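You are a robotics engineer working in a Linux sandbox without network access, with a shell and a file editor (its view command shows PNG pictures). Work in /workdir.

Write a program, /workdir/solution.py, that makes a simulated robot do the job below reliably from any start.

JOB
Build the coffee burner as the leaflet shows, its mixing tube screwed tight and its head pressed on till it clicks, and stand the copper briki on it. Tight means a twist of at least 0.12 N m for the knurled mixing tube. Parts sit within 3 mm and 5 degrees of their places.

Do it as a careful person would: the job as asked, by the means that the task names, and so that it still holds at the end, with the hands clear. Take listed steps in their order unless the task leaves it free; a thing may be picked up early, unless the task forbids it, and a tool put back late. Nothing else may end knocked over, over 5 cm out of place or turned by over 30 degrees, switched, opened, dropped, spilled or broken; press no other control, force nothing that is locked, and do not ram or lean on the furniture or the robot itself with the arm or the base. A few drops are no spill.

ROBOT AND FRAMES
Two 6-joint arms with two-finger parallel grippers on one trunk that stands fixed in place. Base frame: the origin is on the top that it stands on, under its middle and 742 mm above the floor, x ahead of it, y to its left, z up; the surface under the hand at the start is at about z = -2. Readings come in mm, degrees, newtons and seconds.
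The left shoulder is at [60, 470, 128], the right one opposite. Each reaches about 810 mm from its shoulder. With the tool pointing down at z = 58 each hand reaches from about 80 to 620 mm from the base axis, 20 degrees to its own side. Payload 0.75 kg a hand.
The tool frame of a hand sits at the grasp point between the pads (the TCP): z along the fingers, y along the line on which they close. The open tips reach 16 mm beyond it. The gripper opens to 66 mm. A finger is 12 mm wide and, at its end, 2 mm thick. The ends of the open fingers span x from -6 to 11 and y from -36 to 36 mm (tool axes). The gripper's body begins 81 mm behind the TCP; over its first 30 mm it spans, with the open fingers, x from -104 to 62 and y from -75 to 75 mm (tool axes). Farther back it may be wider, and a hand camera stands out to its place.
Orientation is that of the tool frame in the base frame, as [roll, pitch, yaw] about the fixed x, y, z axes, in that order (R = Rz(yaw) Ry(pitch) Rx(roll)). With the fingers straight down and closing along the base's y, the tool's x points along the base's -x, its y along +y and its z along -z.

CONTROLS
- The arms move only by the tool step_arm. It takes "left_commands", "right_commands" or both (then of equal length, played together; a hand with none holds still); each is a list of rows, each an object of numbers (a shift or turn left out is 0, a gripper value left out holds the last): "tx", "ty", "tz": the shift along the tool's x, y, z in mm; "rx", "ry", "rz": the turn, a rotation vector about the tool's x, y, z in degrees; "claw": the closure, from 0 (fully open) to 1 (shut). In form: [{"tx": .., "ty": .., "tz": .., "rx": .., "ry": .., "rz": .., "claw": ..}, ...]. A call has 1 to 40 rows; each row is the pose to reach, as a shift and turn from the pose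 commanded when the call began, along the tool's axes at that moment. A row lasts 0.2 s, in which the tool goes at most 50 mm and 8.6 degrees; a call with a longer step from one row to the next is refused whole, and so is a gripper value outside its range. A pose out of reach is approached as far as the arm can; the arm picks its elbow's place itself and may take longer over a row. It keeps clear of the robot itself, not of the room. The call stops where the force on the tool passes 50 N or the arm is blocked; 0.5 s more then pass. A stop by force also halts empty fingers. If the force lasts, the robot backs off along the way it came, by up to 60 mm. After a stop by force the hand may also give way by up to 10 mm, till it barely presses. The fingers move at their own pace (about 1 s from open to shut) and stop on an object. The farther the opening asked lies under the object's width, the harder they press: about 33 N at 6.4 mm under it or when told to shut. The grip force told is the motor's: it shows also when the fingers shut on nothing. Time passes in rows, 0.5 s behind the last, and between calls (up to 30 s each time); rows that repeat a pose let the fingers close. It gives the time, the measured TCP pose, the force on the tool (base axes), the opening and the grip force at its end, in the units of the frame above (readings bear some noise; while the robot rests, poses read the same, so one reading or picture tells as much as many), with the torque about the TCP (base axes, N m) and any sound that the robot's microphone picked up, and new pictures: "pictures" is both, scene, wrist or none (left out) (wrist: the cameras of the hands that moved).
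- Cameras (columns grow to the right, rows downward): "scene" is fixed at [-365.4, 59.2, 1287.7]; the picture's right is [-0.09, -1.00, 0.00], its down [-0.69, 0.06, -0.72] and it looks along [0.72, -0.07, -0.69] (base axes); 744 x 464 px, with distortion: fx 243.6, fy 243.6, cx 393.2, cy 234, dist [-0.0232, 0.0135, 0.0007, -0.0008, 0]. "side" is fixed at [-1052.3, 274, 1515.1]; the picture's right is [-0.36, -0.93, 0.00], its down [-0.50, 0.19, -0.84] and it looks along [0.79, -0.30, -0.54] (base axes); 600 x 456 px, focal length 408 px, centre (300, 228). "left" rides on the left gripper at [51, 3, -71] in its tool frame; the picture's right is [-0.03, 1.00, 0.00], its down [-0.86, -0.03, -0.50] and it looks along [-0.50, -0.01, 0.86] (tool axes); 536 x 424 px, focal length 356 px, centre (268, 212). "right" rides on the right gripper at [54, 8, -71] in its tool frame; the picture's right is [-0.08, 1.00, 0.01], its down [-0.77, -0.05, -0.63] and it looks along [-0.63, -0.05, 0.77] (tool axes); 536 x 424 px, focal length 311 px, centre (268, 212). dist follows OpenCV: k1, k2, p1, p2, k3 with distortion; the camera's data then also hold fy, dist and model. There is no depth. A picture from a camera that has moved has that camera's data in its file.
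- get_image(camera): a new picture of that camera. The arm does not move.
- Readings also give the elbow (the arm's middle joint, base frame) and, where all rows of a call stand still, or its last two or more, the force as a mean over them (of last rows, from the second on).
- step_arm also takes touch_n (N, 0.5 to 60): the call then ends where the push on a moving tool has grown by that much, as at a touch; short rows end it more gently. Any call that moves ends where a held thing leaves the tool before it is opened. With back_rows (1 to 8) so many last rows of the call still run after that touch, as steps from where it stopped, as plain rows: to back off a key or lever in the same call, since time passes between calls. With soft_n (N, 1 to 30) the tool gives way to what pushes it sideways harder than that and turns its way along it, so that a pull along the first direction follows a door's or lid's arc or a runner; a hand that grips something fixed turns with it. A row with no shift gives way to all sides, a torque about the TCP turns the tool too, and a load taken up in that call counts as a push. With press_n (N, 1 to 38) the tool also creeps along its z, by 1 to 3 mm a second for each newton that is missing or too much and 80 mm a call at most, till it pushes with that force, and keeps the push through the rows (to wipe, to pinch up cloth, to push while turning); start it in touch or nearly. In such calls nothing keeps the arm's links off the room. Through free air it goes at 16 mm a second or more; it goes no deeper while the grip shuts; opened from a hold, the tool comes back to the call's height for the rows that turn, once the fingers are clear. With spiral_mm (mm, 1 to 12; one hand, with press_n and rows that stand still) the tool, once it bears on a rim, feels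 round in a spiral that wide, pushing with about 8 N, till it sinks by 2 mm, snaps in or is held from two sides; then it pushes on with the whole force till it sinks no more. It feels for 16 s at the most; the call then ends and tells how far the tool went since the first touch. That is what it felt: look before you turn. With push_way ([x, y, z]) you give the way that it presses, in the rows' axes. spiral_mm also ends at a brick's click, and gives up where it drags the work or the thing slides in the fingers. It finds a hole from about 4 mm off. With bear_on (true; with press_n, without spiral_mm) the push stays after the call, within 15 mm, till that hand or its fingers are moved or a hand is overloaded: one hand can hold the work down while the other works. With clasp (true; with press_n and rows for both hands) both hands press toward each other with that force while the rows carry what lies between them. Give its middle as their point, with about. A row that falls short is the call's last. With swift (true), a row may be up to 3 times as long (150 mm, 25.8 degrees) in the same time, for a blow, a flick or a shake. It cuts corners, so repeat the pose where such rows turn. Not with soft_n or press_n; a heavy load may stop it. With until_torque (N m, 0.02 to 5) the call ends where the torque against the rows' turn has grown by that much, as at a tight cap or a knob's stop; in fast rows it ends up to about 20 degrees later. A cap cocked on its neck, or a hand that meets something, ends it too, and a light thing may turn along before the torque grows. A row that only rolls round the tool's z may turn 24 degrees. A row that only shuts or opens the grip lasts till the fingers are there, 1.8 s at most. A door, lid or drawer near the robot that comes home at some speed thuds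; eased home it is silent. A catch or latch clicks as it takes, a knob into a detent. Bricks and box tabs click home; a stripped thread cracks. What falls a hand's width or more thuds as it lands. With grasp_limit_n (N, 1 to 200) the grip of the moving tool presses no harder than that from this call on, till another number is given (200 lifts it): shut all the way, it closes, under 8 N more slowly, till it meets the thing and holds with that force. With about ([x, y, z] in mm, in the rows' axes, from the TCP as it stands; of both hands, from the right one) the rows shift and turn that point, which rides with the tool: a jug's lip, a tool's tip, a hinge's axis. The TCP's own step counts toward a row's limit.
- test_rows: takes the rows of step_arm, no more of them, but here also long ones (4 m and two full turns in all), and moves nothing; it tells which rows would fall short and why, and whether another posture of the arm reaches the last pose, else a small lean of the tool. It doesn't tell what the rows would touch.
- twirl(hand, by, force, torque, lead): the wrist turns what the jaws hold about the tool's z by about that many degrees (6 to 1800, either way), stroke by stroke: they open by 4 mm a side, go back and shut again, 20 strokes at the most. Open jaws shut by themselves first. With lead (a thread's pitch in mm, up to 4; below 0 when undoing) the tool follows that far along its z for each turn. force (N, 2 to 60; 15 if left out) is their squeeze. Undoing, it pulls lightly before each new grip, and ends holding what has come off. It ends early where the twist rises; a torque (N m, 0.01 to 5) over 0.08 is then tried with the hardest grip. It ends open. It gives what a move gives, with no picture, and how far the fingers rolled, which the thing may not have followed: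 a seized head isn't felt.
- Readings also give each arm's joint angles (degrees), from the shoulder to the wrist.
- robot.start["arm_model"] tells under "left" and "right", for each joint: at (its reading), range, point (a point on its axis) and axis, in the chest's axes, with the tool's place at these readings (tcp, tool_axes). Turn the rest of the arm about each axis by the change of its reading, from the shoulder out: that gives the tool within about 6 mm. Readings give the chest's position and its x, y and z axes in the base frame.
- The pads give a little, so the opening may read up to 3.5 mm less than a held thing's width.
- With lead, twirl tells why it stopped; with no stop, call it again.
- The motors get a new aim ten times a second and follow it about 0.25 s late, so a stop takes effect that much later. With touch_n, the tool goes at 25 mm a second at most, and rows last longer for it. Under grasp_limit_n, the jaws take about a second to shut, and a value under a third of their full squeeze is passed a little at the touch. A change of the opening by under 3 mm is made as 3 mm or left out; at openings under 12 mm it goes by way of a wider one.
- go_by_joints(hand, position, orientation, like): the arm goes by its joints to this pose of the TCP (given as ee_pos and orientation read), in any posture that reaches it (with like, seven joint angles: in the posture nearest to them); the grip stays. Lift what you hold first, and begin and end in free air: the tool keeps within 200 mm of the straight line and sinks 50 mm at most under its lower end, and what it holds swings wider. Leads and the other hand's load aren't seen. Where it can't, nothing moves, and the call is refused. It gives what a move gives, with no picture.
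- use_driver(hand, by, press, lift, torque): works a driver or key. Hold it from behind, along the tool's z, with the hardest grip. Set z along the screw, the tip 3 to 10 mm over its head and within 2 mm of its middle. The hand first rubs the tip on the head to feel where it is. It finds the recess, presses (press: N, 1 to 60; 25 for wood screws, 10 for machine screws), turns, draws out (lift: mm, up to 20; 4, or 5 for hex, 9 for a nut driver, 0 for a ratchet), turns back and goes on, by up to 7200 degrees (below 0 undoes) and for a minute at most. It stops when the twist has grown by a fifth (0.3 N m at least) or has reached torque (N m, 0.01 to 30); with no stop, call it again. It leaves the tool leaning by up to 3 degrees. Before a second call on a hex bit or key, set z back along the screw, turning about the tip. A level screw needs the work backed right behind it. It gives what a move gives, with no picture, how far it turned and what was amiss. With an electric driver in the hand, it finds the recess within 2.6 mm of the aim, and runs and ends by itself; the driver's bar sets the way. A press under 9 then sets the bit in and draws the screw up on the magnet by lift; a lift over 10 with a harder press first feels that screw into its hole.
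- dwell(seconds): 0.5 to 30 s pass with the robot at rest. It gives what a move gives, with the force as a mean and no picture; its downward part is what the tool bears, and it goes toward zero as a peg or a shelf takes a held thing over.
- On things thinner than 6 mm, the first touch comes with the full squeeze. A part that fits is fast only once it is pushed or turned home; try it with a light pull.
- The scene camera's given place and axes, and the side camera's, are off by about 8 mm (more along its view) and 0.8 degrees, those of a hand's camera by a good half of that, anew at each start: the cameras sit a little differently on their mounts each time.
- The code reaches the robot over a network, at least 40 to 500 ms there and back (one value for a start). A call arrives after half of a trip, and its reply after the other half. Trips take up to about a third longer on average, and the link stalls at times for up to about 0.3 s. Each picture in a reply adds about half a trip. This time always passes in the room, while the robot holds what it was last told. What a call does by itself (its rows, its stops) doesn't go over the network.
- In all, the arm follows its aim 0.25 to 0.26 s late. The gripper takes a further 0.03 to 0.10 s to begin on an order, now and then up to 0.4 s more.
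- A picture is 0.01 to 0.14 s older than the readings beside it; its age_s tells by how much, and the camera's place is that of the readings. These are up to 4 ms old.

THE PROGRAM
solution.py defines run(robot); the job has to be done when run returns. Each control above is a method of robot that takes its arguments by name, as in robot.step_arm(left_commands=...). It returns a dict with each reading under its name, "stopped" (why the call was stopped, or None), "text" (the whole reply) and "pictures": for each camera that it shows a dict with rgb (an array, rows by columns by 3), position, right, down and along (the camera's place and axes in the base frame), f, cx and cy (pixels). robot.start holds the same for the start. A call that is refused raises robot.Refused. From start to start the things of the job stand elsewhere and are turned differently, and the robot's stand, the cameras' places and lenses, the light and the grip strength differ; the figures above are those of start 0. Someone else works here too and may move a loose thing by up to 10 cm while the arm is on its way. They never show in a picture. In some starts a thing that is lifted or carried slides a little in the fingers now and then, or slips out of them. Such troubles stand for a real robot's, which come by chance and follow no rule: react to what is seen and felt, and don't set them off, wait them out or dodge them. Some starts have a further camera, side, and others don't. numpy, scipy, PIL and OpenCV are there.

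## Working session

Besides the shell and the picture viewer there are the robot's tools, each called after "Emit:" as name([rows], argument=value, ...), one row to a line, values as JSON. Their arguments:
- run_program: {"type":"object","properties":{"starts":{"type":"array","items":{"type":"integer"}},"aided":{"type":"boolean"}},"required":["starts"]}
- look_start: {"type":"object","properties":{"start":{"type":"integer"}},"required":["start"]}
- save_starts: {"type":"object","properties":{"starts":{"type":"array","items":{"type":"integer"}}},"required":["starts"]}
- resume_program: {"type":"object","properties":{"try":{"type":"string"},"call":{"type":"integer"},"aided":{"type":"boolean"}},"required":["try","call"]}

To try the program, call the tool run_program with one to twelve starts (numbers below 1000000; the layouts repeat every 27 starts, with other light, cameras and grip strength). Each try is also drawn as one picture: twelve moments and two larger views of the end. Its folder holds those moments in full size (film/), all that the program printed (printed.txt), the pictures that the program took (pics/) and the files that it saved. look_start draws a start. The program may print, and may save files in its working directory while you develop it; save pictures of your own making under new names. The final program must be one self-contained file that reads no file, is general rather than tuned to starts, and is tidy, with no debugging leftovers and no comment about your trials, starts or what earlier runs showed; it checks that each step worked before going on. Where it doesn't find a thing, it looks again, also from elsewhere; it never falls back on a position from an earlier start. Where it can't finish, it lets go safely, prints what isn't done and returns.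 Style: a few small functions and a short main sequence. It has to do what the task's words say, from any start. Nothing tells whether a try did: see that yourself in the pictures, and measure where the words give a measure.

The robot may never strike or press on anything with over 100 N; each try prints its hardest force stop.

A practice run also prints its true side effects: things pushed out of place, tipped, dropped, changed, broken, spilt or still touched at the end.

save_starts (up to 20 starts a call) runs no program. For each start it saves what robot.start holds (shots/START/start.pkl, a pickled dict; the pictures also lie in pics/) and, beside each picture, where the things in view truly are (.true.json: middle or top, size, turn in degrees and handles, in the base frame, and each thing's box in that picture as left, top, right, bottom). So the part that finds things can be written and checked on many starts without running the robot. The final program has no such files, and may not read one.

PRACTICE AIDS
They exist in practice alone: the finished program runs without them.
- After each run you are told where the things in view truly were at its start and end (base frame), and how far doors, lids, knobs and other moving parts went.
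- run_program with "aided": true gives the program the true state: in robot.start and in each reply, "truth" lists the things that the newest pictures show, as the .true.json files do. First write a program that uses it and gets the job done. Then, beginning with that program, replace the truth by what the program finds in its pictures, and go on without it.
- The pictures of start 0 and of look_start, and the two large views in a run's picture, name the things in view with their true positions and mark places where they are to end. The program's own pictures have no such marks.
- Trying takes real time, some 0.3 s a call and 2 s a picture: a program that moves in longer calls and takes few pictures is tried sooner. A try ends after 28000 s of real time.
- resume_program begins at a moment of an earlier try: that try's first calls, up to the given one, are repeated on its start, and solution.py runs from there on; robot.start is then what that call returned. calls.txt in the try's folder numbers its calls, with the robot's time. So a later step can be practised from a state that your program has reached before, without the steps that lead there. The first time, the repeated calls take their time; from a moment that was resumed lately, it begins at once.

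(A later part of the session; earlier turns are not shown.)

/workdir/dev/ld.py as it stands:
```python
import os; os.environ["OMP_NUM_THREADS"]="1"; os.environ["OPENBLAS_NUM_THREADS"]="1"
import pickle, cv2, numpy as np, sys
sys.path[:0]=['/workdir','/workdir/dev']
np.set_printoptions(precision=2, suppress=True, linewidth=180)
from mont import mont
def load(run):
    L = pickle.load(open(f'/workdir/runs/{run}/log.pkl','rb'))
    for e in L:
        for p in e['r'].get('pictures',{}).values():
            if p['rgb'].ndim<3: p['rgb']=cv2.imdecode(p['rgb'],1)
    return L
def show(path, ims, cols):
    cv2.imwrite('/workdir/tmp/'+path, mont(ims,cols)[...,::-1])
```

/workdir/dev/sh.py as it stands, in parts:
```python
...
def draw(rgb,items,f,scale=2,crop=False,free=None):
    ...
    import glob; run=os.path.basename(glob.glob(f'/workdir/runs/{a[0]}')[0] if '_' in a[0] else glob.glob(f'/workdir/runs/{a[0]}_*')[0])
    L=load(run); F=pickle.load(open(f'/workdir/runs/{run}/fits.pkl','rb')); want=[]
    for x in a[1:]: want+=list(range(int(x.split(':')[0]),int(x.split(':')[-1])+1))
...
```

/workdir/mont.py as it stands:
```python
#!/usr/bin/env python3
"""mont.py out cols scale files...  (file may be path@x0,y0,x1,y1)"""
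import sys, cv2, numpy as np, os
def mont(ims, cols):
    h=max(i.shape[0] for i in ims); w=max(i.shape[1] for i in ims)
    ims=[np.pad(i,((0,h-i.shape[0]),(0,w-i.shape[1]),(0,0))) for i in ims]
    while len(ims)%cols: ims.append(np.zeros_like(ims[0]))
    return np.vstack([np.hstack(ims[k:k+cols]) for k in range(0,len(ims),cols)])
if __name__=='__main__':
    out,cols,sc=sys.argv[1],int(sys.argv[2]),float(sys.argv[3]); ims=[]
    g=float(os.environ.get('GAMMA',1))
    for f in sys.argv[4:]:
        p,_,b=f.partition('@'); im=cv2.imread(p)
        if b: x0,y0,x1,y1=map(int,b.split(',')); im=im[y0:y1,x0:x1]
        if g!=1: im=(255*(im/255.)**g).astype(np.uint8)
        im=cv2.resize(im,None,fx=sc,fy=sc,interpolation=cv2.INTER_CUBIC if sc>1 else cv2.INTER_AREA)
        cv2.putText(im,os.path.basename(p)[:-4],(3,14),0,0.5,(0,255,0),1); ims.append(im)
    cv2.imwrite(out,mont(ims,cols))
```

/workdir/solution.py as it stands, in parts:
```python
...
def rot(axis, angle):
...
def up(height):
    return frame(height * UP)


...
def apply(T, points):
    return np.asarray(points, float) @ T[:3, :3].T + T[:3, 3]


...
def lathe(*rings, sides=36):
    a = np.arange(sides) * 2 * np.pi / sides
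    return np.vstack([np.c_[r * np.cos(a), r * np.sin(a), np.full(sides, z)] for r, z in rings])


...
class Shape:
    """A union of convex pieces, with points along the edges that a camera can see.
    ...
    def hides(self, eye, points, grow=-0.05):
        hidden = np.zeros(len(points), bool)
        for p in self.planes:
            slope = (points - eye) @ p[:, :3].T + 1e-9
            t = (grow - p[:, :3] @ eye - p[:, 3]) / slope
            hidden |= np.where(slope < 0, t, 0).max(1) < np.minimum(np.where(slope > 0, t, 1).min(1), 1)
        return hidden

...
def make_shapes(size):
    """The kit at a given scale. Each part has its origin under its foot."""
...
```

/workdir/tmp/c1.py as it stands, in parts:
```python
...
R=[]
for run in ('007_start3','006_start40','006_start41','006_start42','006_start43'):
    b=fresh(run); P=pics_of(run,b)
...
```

View /workdir/tmp/b.png

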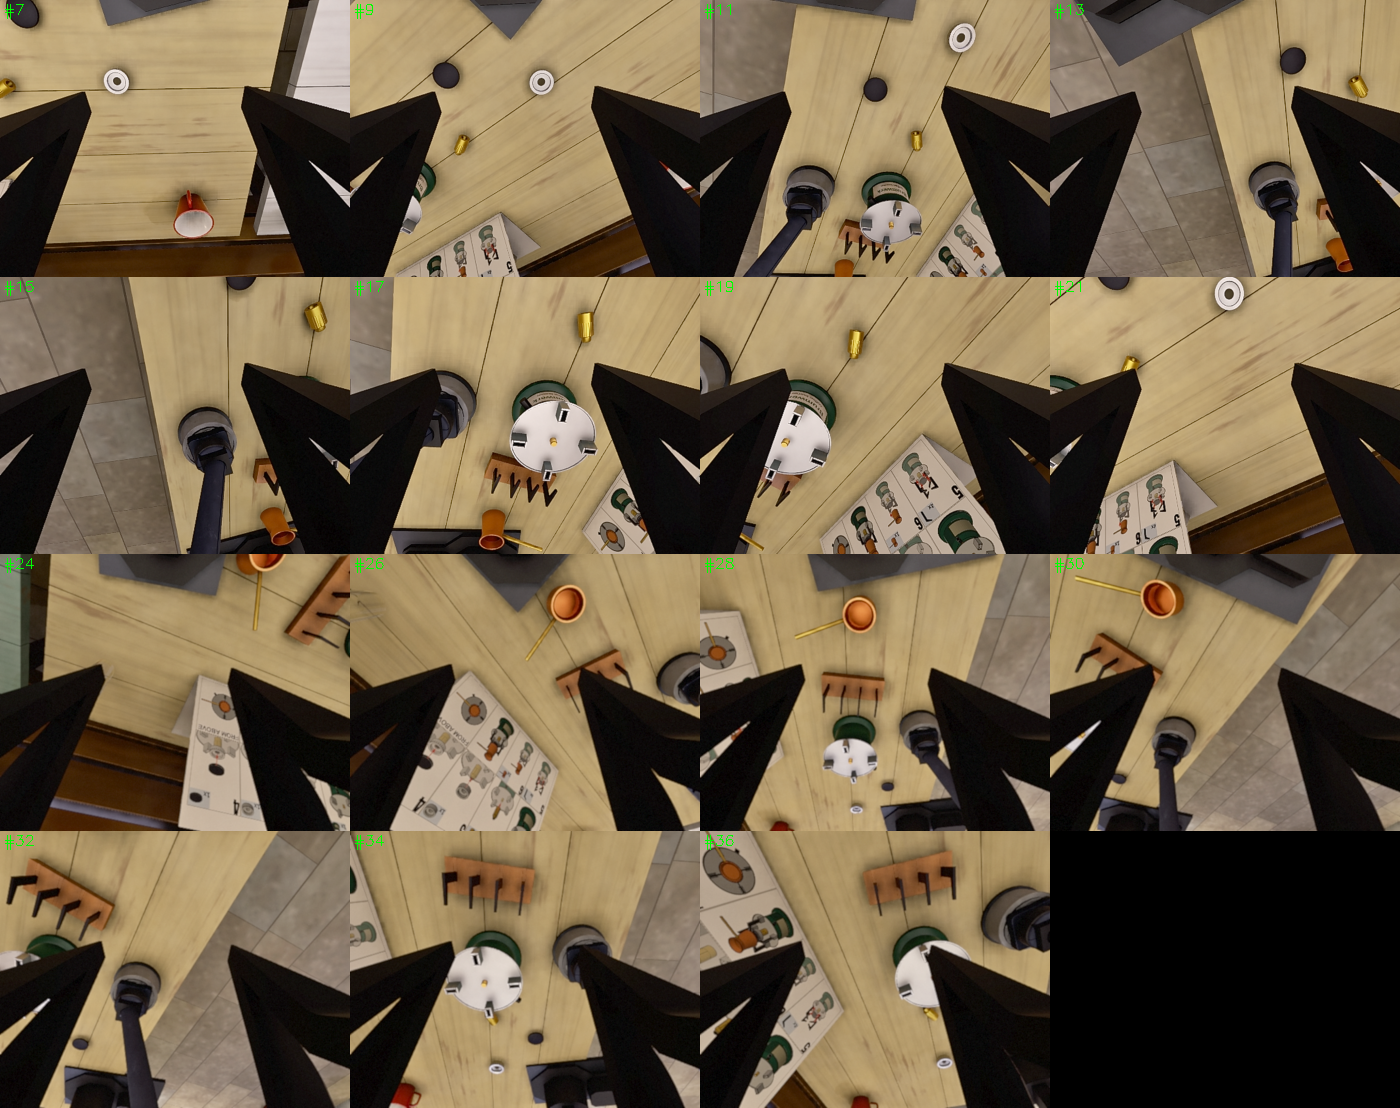

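View /workdir/tmp/a.png

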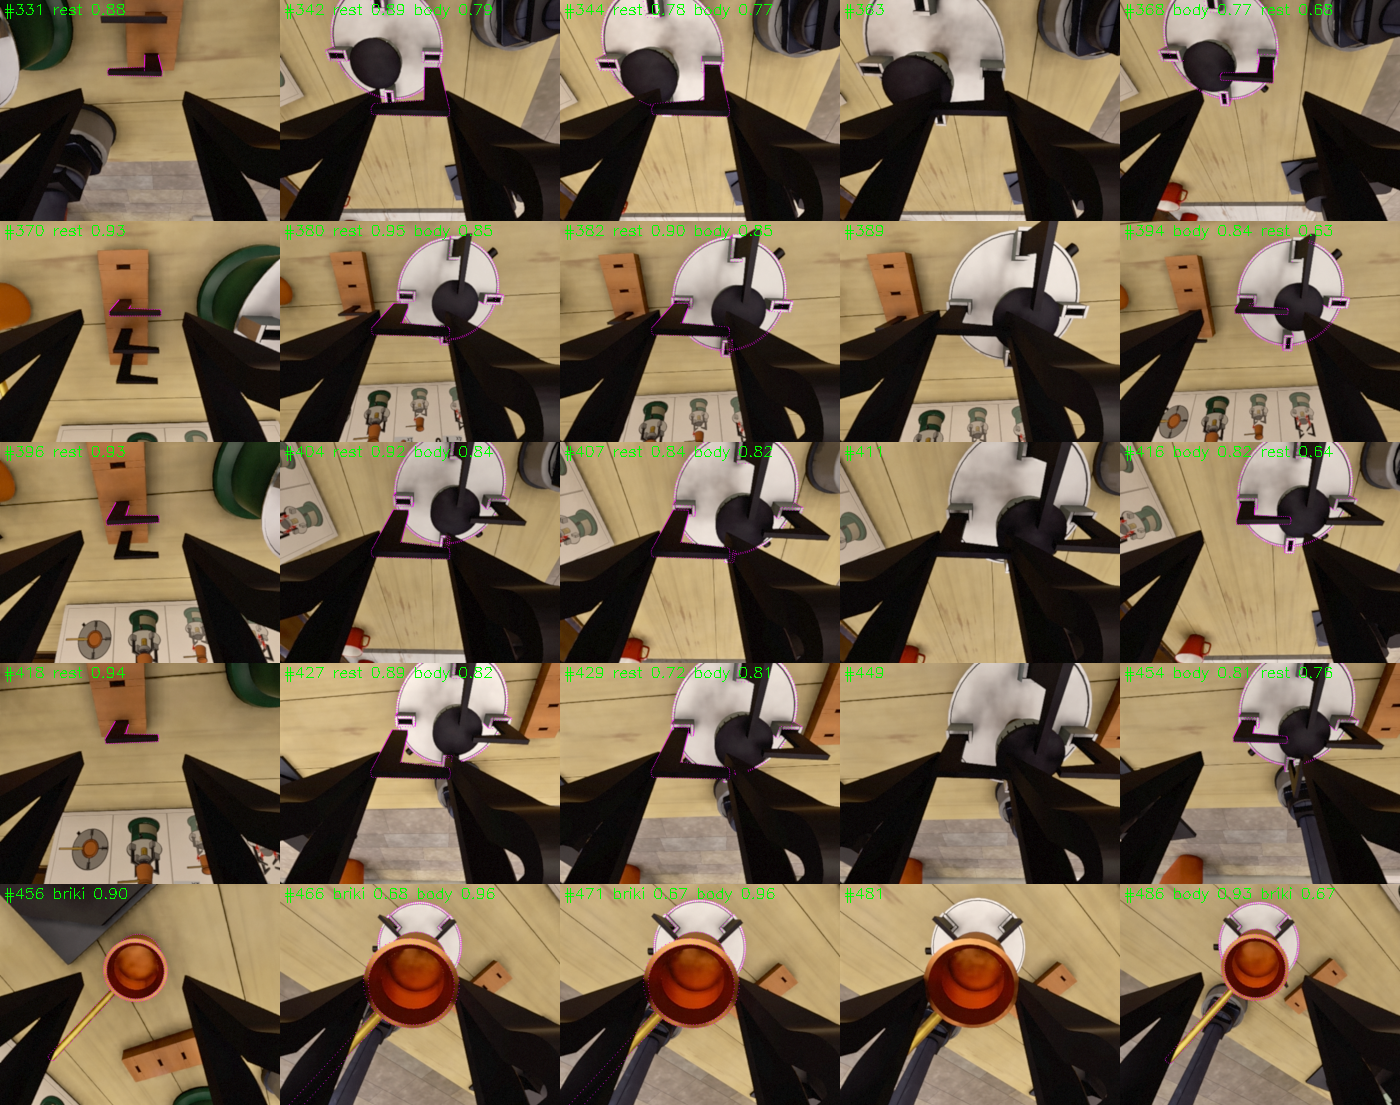

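```bash
cd /workdir && sed -n '/^RESUME/,$p' runs/012_start3/solution.py; cat runs/012_start3/printed.txt | cut -c1-220
```

```text
RESUME = '/workdir/runs/009_start3/ck_146.pkl'
K = np.array([4, 4, 3.8, 1.8, 1.8, 0.8]) * 1000 * 57.3
def experiment(bench):
    arm = bench.arms[0]; R = arm.robot
    seat = bench.body.pose @ up(91.4 * bench.size); ref = seat[:3, 3]
    def rep(tag, r):
        print('#%d' % R.n, tag, arm.held.pose[:3, 3] - ref, round(np.degrees(arm.joints[5]), 1), np.degrees(arm.joints - arm.aim), r['left_force'], r['left_ft_torque'][2], arm.opening, r['stopped'] or '')
    T0 = arm.pose
    for rows in (1, 3, 6):
        E = []
        for k in range(6):
            arm.slide(up(32) @ T0); e = []
            for a, b in ((32, 12), (12, 4)):
                arm.move(*[inverse('left', up(z) @ T0) for z in np.linspace(a, b, rows + 1)[1:]])
                e += list(arm.pose[:3, 3] - (up(b) @ T0)[:3, 3])
            E.append(e + list(np.degrees(arm.joints - arm.aim)))
        print(rows, np.mean(E, 0), '\n ', np.std(E, 0))
    arm.settle(T0, arm.hold[:3, 3], 0.7, 3)
    rep('down', arm.slide(up(-12) @ T0))
    def roll(deg):
        n = int(abs(deg) / 8) + 1
        return arm.rows([arm.aim + np.radians([0, 0, 0, 0, 0, deg * min(n, k + 1) / n]) for k in range(n + 1)])
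    for stroke in range(4):
        load = -18 * jacobian('left', arm.q, arm.pose[:3, 3])[2] / K
        rep('press', arm.rows([arm.aim + load * s for s in (.3, .6, 1, 1)]))
        hi = 0
        while np.degrees(arm.joints[5]) < 140 and hi < 3:
            r = roll(20 if not hi else 5); rep('turn', r)
            hi += r['left_ft_torque'][2] > .2
        rep('unload', arm.rows([arm.aim - load * s for s in (.5, 1, 1)]))
        rep('open', arm.set_opening(34))
        if hi == 3: break
        rep('back', roll(-280)); arm.set_opening(0)
    arm.held = None; bench.tube.seat = up(91.4 * bench.size); bench.set_pose(bench.body, bench.body.pose)
    arm.slide(up(45) @ arm.pose); arm.set_opening(66)
    pic = arm.picture(); look(bench, pic, bench.body, (3, 3, 1, .004, .004, .3)); look(bench, pic, bench.tube, (.5, .5, 2, .004, .004, .03))
    mark(bench, 'screwed')
1 [-0.61  0.41 -0.82 -0.32  0.13  1.33  0.09  0.57  0.02  0.02  0.3  -0.1 ] 
  [0.89 0.53 1.5  1.04 0.2  1.47 0.32 0.15 0.2  0.15 0.21 0.36]
3 [-0.61  0.45 -0.77 -0.92  0.46 -0.01 -0.05  0.64  0.19  0.07  0.04 -0.05] 
  [1.33 0.95 2.28 1.04 0.97 1.13 0.19 0.1  0.1  0.11 0.14 0.13]
6 [-0.11  0.29  0.2  -0.14  0.23  0.82 -0.03  0.71  0.1   0.1   0.1  -0.13] 
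  [1.07 0.99 1.33 1.11 0.63 1.44 0.11 0.13 0.14 0.09 0.17 0.09]
#206 down [-0.15  0.02  3.6 ] 2.1 [ 0.29  0.6  -0.19  0.21  0.24 -0.16] [0.5, -1.7, 7.5] 0.02 22.1 
#207 press [-0.27 -0.07  3.41] 2.3 [ 0.28 -1.64 -1.55  0.19  0.03  0.04] [1.8, -3.1, 26.0] 0.01 22.1 
#208 turn [-0.29 -0.03  3.07] 21.9 [ 0.29 -1.65 -1.46  0.09 -0.07 -0.36] [1.5, -2.6, 20.3] 0.06 22.1 
#209 turn [-0.24 -0.08  3.03] 41.7 [ 0.32 -1.65 -1.46 -0.01 -0.06 -0.57] [0.9, 0.2, 19.9] 0.1 22.1 
#210 turn [-0.12 -0.28  2.7 ] 61.7 [ 0.3  -1.74 -1.24  0.01 -0.34 -0.56] [1.6, -1.8, 20.0] 0.06 22.1 
#211 turn [ 0.19 -0.07  2.63] 82.0 [ 0.26 -1.73 -1.24  0.17 -0.25 -0.26] [-0.4, 0.4, 20.1] 0.05 22.1 
#212 turn [ 0.27 -0.13  2.39] 102.0 [ 0.27 -1.71 -1.22  0.16 -0.24 -0.27] [0.4, -1.0, 21.5] 0.09 22.1 
#213 turn [ 0.26 -0.38  1.98] 122.1 [ 0.26 -1.66 -1.24  0.17 -0.23 -0.16] [1.4, -2.6, 23.0] 0.05 22.1 
#214 turn [ 0.25 -0.45  1.79] 142.0 [ 0.27 -1.64 -1.23  0.18 -0.22 -0.27] [1.7, -0.5, 20.5] 0.11 22.1 
#215 unload [ 0.24 -0.05  1.85] 142.0 [ 0.28  0.64  0.07  0.19  0.15 -0.27] [-0.7, 6.9, 1.6] 0.08 22.1 
#216 open [-0.31 -0.97  0.52] 142.1 [ 0.19  0.67  0.31  0.18 -0.34 -0.18] [-0.1, -1.8, 2.7] 0.05 34.1 
#217 back [-2.54 -0.39 -1.68] -137.2 [ 0.1   0.68  0.7   0.1  -0.55  0.53] [0.9, -1.3, 0.6] -0.08 34.1 
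#219 press [-3.34 -0.13 -1.72] -137.5 [ 0.1  -1.52 -0.73 -0.11 -0.54  0.24] [0.3, 1.1, 18.7] -0.02 21.8 
#220 turn [-3.66  0.21 -2.11] -118.1 [ 0.09 -1.35 -0.94 -0.11 -0.23 -0.37] [1.7, -4.0, 21.5] 0.07 21.8 
#221 turn [-3.87  0.56 -2.25] -98.2 [ 0.09 -1.34 -0.92 -0.12 -0.21 -0.47] [0.2, -2.4, 18.8] 0.03 21.8 
#222 turn [-3.99  1.28 -2.44] -78.1 [ 0.1  -1.36 -0.87 -0.11 -0.15 -0.37] [0.5, 1.2, 17.6] 0.08 21.8 
#223 turn [-4.01  1.66 -2.41] -57.9 [ 0.1  -1.32 -0.94 -0.11 -0.04 -0.16] [0.3, 1.6, 19.8] 0.05 21.8 
#224 turn [-3.85  2.17 -2.64] -38.0 [ 0.11 -1.23 -1.05 -0.1   0.16 -0.27] [0.3, 4.3, 17.9] 0.07 21.8 
#225 turn [-3.56  2.72 -2.88] -18.0 [ 0.1  -1.25 -0.97 -0.    0.14 -0.27] [1.2, -1.1, 21.2] 0.01 21.6 
#226 turn [-3.23  2.86 -2.97] 1.8 [ 0.11 -1.25 -0.96  0.    0.13 -0.47] [1.4, 0.5, 18.6] 0.07 21.6 
#227 turn [-2.53  3.07 -3.12] 21.8 [ 0.18 -1.23 -0.95 -0.03  0.14 -0.48] [2.2, -3.1, 20.5] 0.05 21.6 
#228 turn [-1.98  2.86 -3.71] 41.8 [ 0.26 -1.16 -0.95 -0.13  0.06 -0.46] [-0.3, 2.5, 17.5] 0.1 21.6 
#229 turn [-1.34  2.53 -3.71] 61.9 [ 0.26 -1.23 -0.84 -0.03 -0.15 -0.36] [0.4, 0.5, 17.0] 0.06 21.6 
#230 turn [-0.97  2.27 -3.73] 81.7 [ 0.28 -1.11 -1.04 -0.03  0.04 -0.58] [-1.3, 0.2, 17.6] 0.07 21.6 
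#231 turn [-0.91  1.39 -4.  ] 102.1 [ 0.21 -1.13 -0.94  0.08 -0.24 -0.17] [1.9, -3.7, 18.3] 0.04 21.6 
#232 turn [-0.89  0.81 -3.94] 121.7 [ 0.17 -1.14 -0.94  0.16 -0.33 -0.56] [1.5, -4.5, 18.3] 0.06 21.6 
#233 turn [-1.05  0.47 -4.33] 141.6 [ 0.15 -1.07 -0.96  0.16 -0.34 -0.67] [0.3, -2.1, 15.8] 0.06 21.6 
#234 unload [-1.35  1.94 -4.  ] 142.1 [ 0.16  1.07  0.48  0.19  0.14 -0.17] [0.2, 5.1, 0.7] 0.01 21.3 
#235 open [-1.65  1.99 -4.07] 142.3 [0.17 1.08 0.49 0.1  0.16 0.03] [-0.8, 3.3, -0.6] 0.04 34.3 
#236 back [-2.46  0.05 -4.06] -137.6 [ 0.16  1.09  0.49 -0.   -0.26  0.15] [1.6, -3.6, 1.3] -0.02 34.3 
#238 press [-3.26  0.82 -4.21] -137.6 [ 0.09 -1.11 -0.91  0.01 -0.11  0.13] [1.3, -0.1, 16.5] -0.02 21.1 
#239 turn [-3.9   1.24 -4.3 ] -118.1 [ 0.18 -1.1  -0.91 -0.29 -0.01 -0.36] [0.4, 0.9, 17.7] 0.04 21.1 
#240 turn [-4.22  2.08 -4.6 ] -98.2 [ 0.17 -1.11 -0.83 -0.28  0.07 -0.45] [-0.4, -2.1, 19.8] 0.05 21.1 
#241 turn [-4.33  2.68 -4.63] -78.3 [ 0.1  -1.12 -0.83 -0.1   0.16 -0.57] [0.7, 2.5, 18.9] 0.06 21.1 
#242 turn [-4.38  3.47 -4.81] -58.0 [ 0.07 -1.11 -0.81 -0.01  0.28 -0.25] [-0.3, 2.0, 18.4] 0.04 21.1 
#243 turn [-4.13  4.12 -5.04] -37.8 [ 0.1  -1.13 -0.73 -0.01  0.27 -0.06] [0.9, 1.1, 16.7] 0.05 21.1 
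#244 turn [-3.42  4.66 -5.25] -18.0 [ 0.18 -1.04 -0.85 -0.02  0.46 -0.26] [-0.1, 3.1, 16.7] 0.02 20.8 
#245 turn [-2.74  4.71 -5.44] 2.0 [ 0.18 -1.03 -0.82  0.08  0.38 -0.26] [0.7, 0.0, 17.8] 0.06 20.8 
#246 turn [-2.29  4.75 -5.77] 22.1 [ 0.21 -1.04 -0.75  0.09  0.27 -0.16] [0.1, 5.0, 16.5] 0.07 20.8 
#247 turn [-1.43  4.55 -5.68] 41.6 [ 0.28 -1.12 -0.63  0.08  0.06 -0.67] [1.4, 1.5, 16.6] 0.06 20.8 
#248 turn [-0.91  4.08 -5.82] 62.0 [ 0.3  -0.93 -0.92  0.08  0.28 -0.27] [1.2, -1.2, 16.4] 0.02 21.1 
#249 turn [-0.36  3.63 -5.96] 81.8 [ 0.35 -0.91 -0.91  0.06  0.18 -0.46] [-0.3, 3.5, 16.9] 0.05 21.1 
#250 turn [-0.49  2.81 -6.22] 101.8 [ 0.3  -0.86 -0.95  0.08  0.08 -0.47] [1.3, -1.6, 17.2] 0.07 21.1 
#251 turn [-0.48  1.97 -6.17] 121.7 [ 0.29 -0.83 -1.01  0.08 -0.   -0.57] [1.0, -0.7, 16.0] 0.09 21.1 
#252 turn [-0.9   1.38 -6.4 ] 142.1 [ 0.27 -0.8  -0.99 -0.01 -0.1  -0.16] [1.1, -3.9, 16.2] 0.04 21.1 
#253 unload [-0.9   1.63 -6.47] 142.3 [ 0.28  1.36  0.49  0.01 -0.04  0.04] [0.4, -0.7, -0.3] 0.08 21.1 
#254 open [-0.35  2.05 -6.4 ] 142.3 [0.24 1.36 0.48 0.28 0.05 0.04] [1.0, -3.5, -0.3] 0.03 34.1 
#255 back [-3.62  1.65 -6.27] -137.3 [ 0.08  1.34  0.49 -0.01  0.17  0.44] [-0.1, 1.6, -0.8] -0.03 34.1 
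#257 press [-3.36  0.12 -6.34] -137.7 [ 0.06 -0.85 -0.93 -0.01 -0.31  0.03] [0.7, -1.5, 14.1] 0.0 21.1 
#258 turn [-4.41  0.91 -6.28] -117.9 [ 0.07 -0.92 -0.82 -0.2  -0.22 -0.16] [1.0, -2.7, 16.7] 0.08 21.1 
#259 turn [-5.03  1.74 -6.39] -97.7 [ 0.03 -0.92 -0.82 -0.19 -0.03  0.02] [-0.1, -2.2, 16.9] 0.09 21.1 
#260 turn [-5.42  2.44 -6.43] -78.1 [-0.03 -0.92 -0.81 -0.11  0.09 -0.37] [-0.5, 0.2, 16.5] 0.05 21.1 
#261 turn [-5.04  3.77 -6.91] -58.3 [ 0.   -0.85 -0.84 -0.01  0.37 -0.57] [-0.3, -0.1, 18.1] 0.11 21.1 
#262 turn [-4.82  4.59 -7.04] -38.1 [-0.01 -0.84 -0.83  0.09  0.49 -0.37] [-0.4, 4.1, 15.9] 0.13 21.1 
#263 turn [-3.93  5.37 -6.96] -18.0 [ 0.05 -0.81 -0.9   0.19  0.68 -0.26] [-0.3, 6.1, 16.7] 0.05 21.1 
#264 turn [-3.15  5.74 -7.18] 1.9 [ 0.16 -0.9  -0.71  0.1   0.48 -0.36] [-0.7, 6.3, 15.8] 0.05 21.1 
#265 turn [-3.39  4.08 -7.14] 21.4 [ 0.16 -0.91 -0.7  -0.13  0.08 -0.87] [-0.1, 0.2, 16.5] 0.25 21.1 
#266 turn [-4.11  4.38 -7.18] 26.6 [ 0.11 -0.82 -0.84 -0.21  0.36 -0.66] [-0.4, 1.5, 15.3] 0.21 21.1 
#267 turn [-4.35  3.35 -7.24] 31.5 [ 0.1  -0.83 -0.81 -0.32  0.1  -0.78] [-0.7, 1.9, 15.3] 0.27 21.1 
#268 unload [-4.34  3.5  -7.07] 31.9 [ 0.1   1.37  0.59 -0.28  0.24 -0.36] [0.0, -2.8, 0.7] 0.12 21.1 
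#269 open [-2.4   3.18 -7.07] 32.2 [ 0.22  1.37  0.58 -0.1   0.04 -0.06] [1.0, -2.3, 0.9] 0.04 34.1 
   #272 look body 0.81 [-8.45  3.12 -0.12] [ -0.11   0.02 -13.69]
   #272 look tube 0.64 [-0.07 -0.21 -0.19] [ 0.04  0.04 -0.01]
== #272 screwed
calls 272 cpu 2
```

```bash
cd /workdir && cat runs/014_start3/printed.txt | cut -c1-200; python - <<'E'
import sys; sys.path.insert(0,'dev')
from ld import *
L=load('014_start3')
for e in L:
    if 'snap' in e['r']['text'] or ('mean' in e['r']['text'] and e['n']%7==0): print(e['r']['text'][:1500]); print({k:v for k,v in e['r'].items() if k not in('text','pictures','truth')}.keys()); print()
E
```

```text
head 0.71 left 0.0
   #274 look head 0.78 [-2.77  3.62 -0.15] [0.03 0.12 0.49]
   grasp error [-0.51  0.1  -0.63  0.07 -0.26  0.06]
   #283 grip 42.6 44.1 29.7
   #286 look head 0.72 [-0.29  0.76  0.56] [-0.27  0.02  0.16]
   #286 look body 0.85 [-0.12  0.06 -0.41] [ 0.04 -0.01  0.06]
   hover True 0 [ 0.22 -0.68 -0.98]
   #288 look head 0.81 [0.   0.11 0.08] [ 0.17 -0.   -0.18]
   #288 look body 0.79 [-0.12 -0.11  0.38] [ 0.01 -0.   -0.09]
#288 over [ 0.54  0.22 12.08  0.12 -0.03 -0.11] [ 0.4   0.54  0.17  0.03 -0.09  0.39] [1.1, -1.9, 0.9] 42.6
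#289 drop [ 0.37  0.17  6.69  0.1   0.94 -0.11] [0.15 0.41 0.04 0.06 0.64 0.1 ] [-2.6, 9.7, 2.4] 42.6
#290 wiggle [ 1.53  0.08  6.53  0.1   0.65 -0.12] [0.14 0.42 0.04 0.11 0.25 0.1 ] [1.0, -0.3, 7.3] 42.6
#291 wiggle [ 0.79 -0.92  5.92 -0.08  0.85 -0.06] [ 0.1   0.44  0.14 -0.05 -0.06  0.02] [1.0, -4.8, 9.7] 42.6
   #292 heard: snap
#292 down [ 2.24 -0.84  2.49  0.02  0.41 -0.1 ] [ 0.12  0.33 -0.64  0.28  0.86 -0.2 ] [0.3, -0.1, 10.4] 42.6
   #298 look body 0.85 [-0.23 -1.57 -0.47] [0.02 0.   0.11]
   #298 look head 0.74 [ 0.14 -0.51  2.  ] [ 0.21  0.14 -0.07]
== #298 head
cap 1.42 left 0.0
   #300 look cap 0.94 [-1.47  2.65  0.16] [-0.03  0.01 -0.13]
   grasp error [ 0.03  0.86  0.98 -0.24  0.4  -0.28]
   #305 grip 44.2 45.4 29.9
   #308 look cap 0.95 [-0.11  0.07 -0.22] [-0.74  0.19 -0.02]
   #308 look body 0.86 [-0.08 -0.16  0.13] [ 0.01  0.02 -0.09]
   hover True 1 [1.24 0.59 1.3 ]
   #311 look cap 0.86 [-0.   -0.06 -0.08] [-0.18 -0.06 -0.03]
   #311 look body 0.8 [-0.06  0.05  0.11] [ 0.01 -0.01  0.01]
#317 over [ 0.48  0.19 10.72 -0.23  0.28 -0.11] [0.18 2.05 0.51 0.24 0.07 0.43] [2.4, -6.2, -1.2] 44.2
#318 drop [ 0.68  0.64  7.79 -0.1   0.53 -0.03] [ 0.2   0.2   0.58  0.15 -0.05 -0.04] [0.1, 0.9, 0.9] 44.2
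#319 wiggle [ 0.06 -0.3   3.87 -0.34  1.17 -0.13] [ 0.19  0.68  0.56  0.09 -0.04  0.06] [-1.6, 8.0, -0.8] 44.2
#320 down [ 0.76 -0.32  3.06 -0.34  0.88 -0.34] [ 0.19  0.1  -0.66  0.14  0.77 -0.06] [0.1, 0.1, 11.0] 44.2
   #326 look body 0.85 [-0.04 -0.46 -0.27] [-0.04  0.03  0.01]
   #326 look cap 0.86 [-0.05 -0.6   2.84] [ 0.08  0.15 -0.02]
== #326 cap
rest 1.54 right 0.0
   #331 look rest 0.92 [ 3.8   0.53 -2.45] [0.02 0.16 0.41]
   grasp error [ 0.02 -0.51 -0.4   0.12  0.01  0.26]
   #339 grip 42.6 44.7 29.7
Traceback (most recent call last):
  File "solution.py", line 868, in run
    experiment(restore(R, st))
    ~~~~~~~~~~^^^^^^^^^^^^^^^^
  File "solution.py", line 920, in experiment
    put(bench, arm, seat)
    ~~~^^^^^^^^^^^^^^^^^^
  File "solution.py", line 886, in put
    bench.travel(arm, inverse(arm.hand, up(entry + 28) @ bench.body.pose @ seat @ inv(arm.hold)))
    ~~~~~~~~~~~~^^^^^^^^^^^^^^^^^^^^^^^^^^^^^^^^^^^^^^^^^^^^^^^^^^^^^^^^^^^^^^^^^^^^^^^^^^^^^^^^^
  File "solution.py", line 551, in travel
    self.drive(arm, goal)
    ~~~~~~~~~~^^^^^^^^^^^
  File "solution.py", line 558, in drive
    raise Trouble(f'the {arm.hand} arm has no free way')
<run_path>.Trouble: the right arm has no free way

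calls 340 cpu 3
time: 479.5
left_ee_pos: [169.9, -13.1, 144.8]
left_orientation: [-177.8, 0.6, 104.4]
left_force: [0.3, -0.1, 10.4]
left_ft_torque: [0.25, -0.02, 0.07]
left_gripper_width: 42.6
left_grip_force: 29.8
left_joint angles: [76.3, 28.1, 0.0, 65.7, 2.2, 85.5, 0.5]
left_elbow: [106.1, 282.0, 364.8]
right_ee_pos: [227.9, -468.2, 320.9]
right_orientation: [179.7, -8.3, 180.0]
right_force: [2.1, 1.3, 2.0]
right_ft_torque: [0.03, -0.05, 0.05]
right_gripper_width: 66.0
right_grip_force: 0.0
right_joint angles: [0.3, -27.8, 0.0, 98.9, 0.4, 117.3, 0.5]
right_elbow: [-26.9, -470.1, 421.1]
left joints allow a turn about the tool's z of: [170.0, -170.0]
chest position: [0.0, -0.0, 127.9]
chest axes: [[1.0, 0.0, 0.0001], [0.0, 1.0, 0.0], [-0.0001, 0.0, 1.0]]
head pan, tilt: [-10.0, 68.8]
heard: snap
dict_keys(['stopped', 'time', 'left_ee_pos', 'left_orientation', 'left_force', 'left_ft_torque', 'left_gripper_width', 'left_grip_force', 'left_joint angles', 'left_elbow', 'right_ee_pos', 'right_orientation', 'right_force', 'right_ft_torque', 'right_gripper_width', 'right_grip_force', 'right_joint angles', 'right_elbow', "left joints allow a turn about the tool's z of", 'chest position', 'chest axes', 'head pan, tilt', 'heard'])

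time: 490.7
left_ee_pos: [117.7, 235.1, 56.9]
left_orientation: [-178.4, 0.3, 106.7]
left_force: [0.2, 0.7, 0.2]
left_mean force: [-0.49, 1.02, 0.49]
left_ft_torque: [-0.06, -0.04, 0.04]
left_gripper_width: 65.5
left_grip_force: 0.0
left_joint angles: [74.8, -11.5, 0.0, 137.8, 2.0, 53.4, 0.3]
left_elbow: [60.0, 471.2, 433.9]
right_ee_pos: [227.9, -468.2, 320.9]
right_orientation: [179.7, -8.3, 180.0]
right_force: [2.8, 0.1, 1.6]
right_mean force: [2.84, 0.67, 2.4]
right_ft_torque: [0.03, -0.04, 0.03]
right_gripper_width: 66.0
right_grip_force: 0.0
right_joint angles: [0.3, -27.8, 0.0, 98.9, 0.4, 117.3, 0.5]
right_elbow: [-26.9, -470.1, 421.1]
left joints allow a turn about the tool's z of: [170.0, -170.0]
chest position: [0.0, -0.0, 127.9]
chest axes: [[1.0, 0.0, 0.0], [0.0, 1.0, 0.0], [0.0, 0.0, 1.0]]
head pan, tilt: [-10.0, 68.8]
dict_keys(['stopped', 'time', 'left_ee_pos', 'left_orientation', 'left_force', 'left_mean force', 'left_ft_torque', 'left_gripper_width', 'left_grip_force', 'left_joint angles', 'left_elbow', 'right_ee_pos', 'right_orientation', 'right_force', 'right_mean force', 'right_ft_torque', 'right_gripper_width', 'right_grip_force', 'right_joint angles', 'right_elbow', "left joints allow a turn about the tool's z of", 'chest position', 'chest axes', 'head pan, tilt'])
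```

```bash
cd /workdir && cat dev/shapefit.py; python - <<'E'
import sys; sys.path.insert(0,'dev')
from ld import *
import solution as S
from sh import draw
L=load('014_start3'); print([repr(e['r']['heard']) for e in L if 'heard' in e['r']])
ims=[]
for run in ('007_start3','015_start3'):
    L={e['n']:e for e in load(run)}; F=pickle.load(open(f'runs/{run}/fits.pkl','rb')); seen={}
    for f in F:
        if f['kind']=='body' and f['score']>.6: seen[f['n']]=f
    for n,f in seen.items():
        p=list(L[n]['r']['pictures'].values())[0]; T=S.inv(f['cam'])@f['pose']; s=f['size']
        knob=S.Shape([S.apply(S.rot('z',-np.pi/4)@S.up(80)@S.rot('y',np.pi/2),S.lathe((6,45),(6,74),sides=16))],size=s,step=1.5)
        body=S.make_shapes(s)['body']; c=S.apply(S.rot('z',-np.pi/4),(68*s,0,80*s))
        if body.hides(S.inv(T)[:3,3],c[None])[0]: continue
        u=S.apply(T,c); u=(u[:2]/u[2]*p['f']+[267.5,211.5]).astype(int)
        if u.min()<40 or u[0]>495 or u[1]>380: continue
        im=draw(p['rgb'],[(knob,T,[(body,T)])],p['f'],scale=4); ims.append(im[(u[1]-35)*4:(u[1]+35)*4,(u[0]-35)*4:(u[0]+35)*4])
show('a.png',ims[:20],5)
E
```

```text
from ld import *; from vis import *
def resid(S,pic,T,o):
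    uv,n,flow,st=outline(S,pic,T)
    d=o['uv'][:,None]-uv[None]
    r=(d*n[None]).sum(2); dist=np.linalg.norm(d,axis=2)
    c=(o['normal']*np.where(o['step']==0,1,o['step'])[:,None])@(n*np.where(st==0,1,st)[:,None]).T
    c=np.where(o['step'][:,None]==0,np.abs(c),c)
    k=(np.abs(r)+0.15*dist+100*(c<0.9)).argmin(1); i=np.arange(len(k))
    sg=np.sign((o['normal']*n[k]).sum(1))
    return r[i,k]*sg, np.einsum('ni,nij->nj',n[k],flow[k])*sg[:,None]
def shapefit(make,P,views,cov,free=None,iters=4,minscore=.35,blurs=(2.5,1.5,1.2)):
    free=free or list(P)
    for it in range(iters):
        S=make(P); Sd=[make({**P,k:P[k]+.05}) for k in free]
        H=np.eye(len(free))*1.0; g=np.zeros(len(free)); sc=[]
        for v in views:
            o={}; pic=v['pic']
            T,info,s,n=fit(S,pic,v['T0'],cov); v.update(T=T,info=info,score=s,n=n); sc.append(s)
            if s<minscore: continue
            T=refine(S,pic,T,v['T0'],inv(cov),blurs=blurs[-1:],out=o)[0]
            r,J=resid(S,pic,T,o)
            D=np.array([(r-resid(x,pic,T,o)[0])/.05 for x in Sd]).T
            w=o['w']*(np.abs(D).max(1)<12)*(np.abs(r)<4)
            A=np.c_[J,D]; M=(A.T*w)@A; M[:6,:6]+=inv(cov); b=A.T@(w*r); b[:6]-=inv(cov)@unframe(inv(v['T0'])@T)
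            K=M[6:,:6]@inv(M[:6,:6]); H+=M[6:,6:]-K@M[:6,6:]; g+=b[6:]-K@b[:6]
        d=np.linalg.solve(H,g)
        for k,x in zip(free,d): P[k]=round(float(P[k]+x),2)
        print(round(np.mean(sc),3),P,flush=True)
    print('sd',dict(zip(free,np.sqrt(np.diag(inv(H))).round(2).tolist())))
    return P
def fingerfree(pic):
    dark=(cv2.blur(pic.rgb,(3,3)).max(2)<38).astype(np.uint8)
    n,l=cv2.connectedComponents(cv2.morphologyEx(dark,cv2.MORPH_OPEN,np.ones((7,7))))
    m=np.isin(l,[x for x in np.unique(np.r_[l[-1,:],l[200:,0],l[200:,-1]]) if x]).astype(np.uint8)
    pic.free=1-cv2.dilate(m,np.ones((13,13)))
["'snap'"]
```

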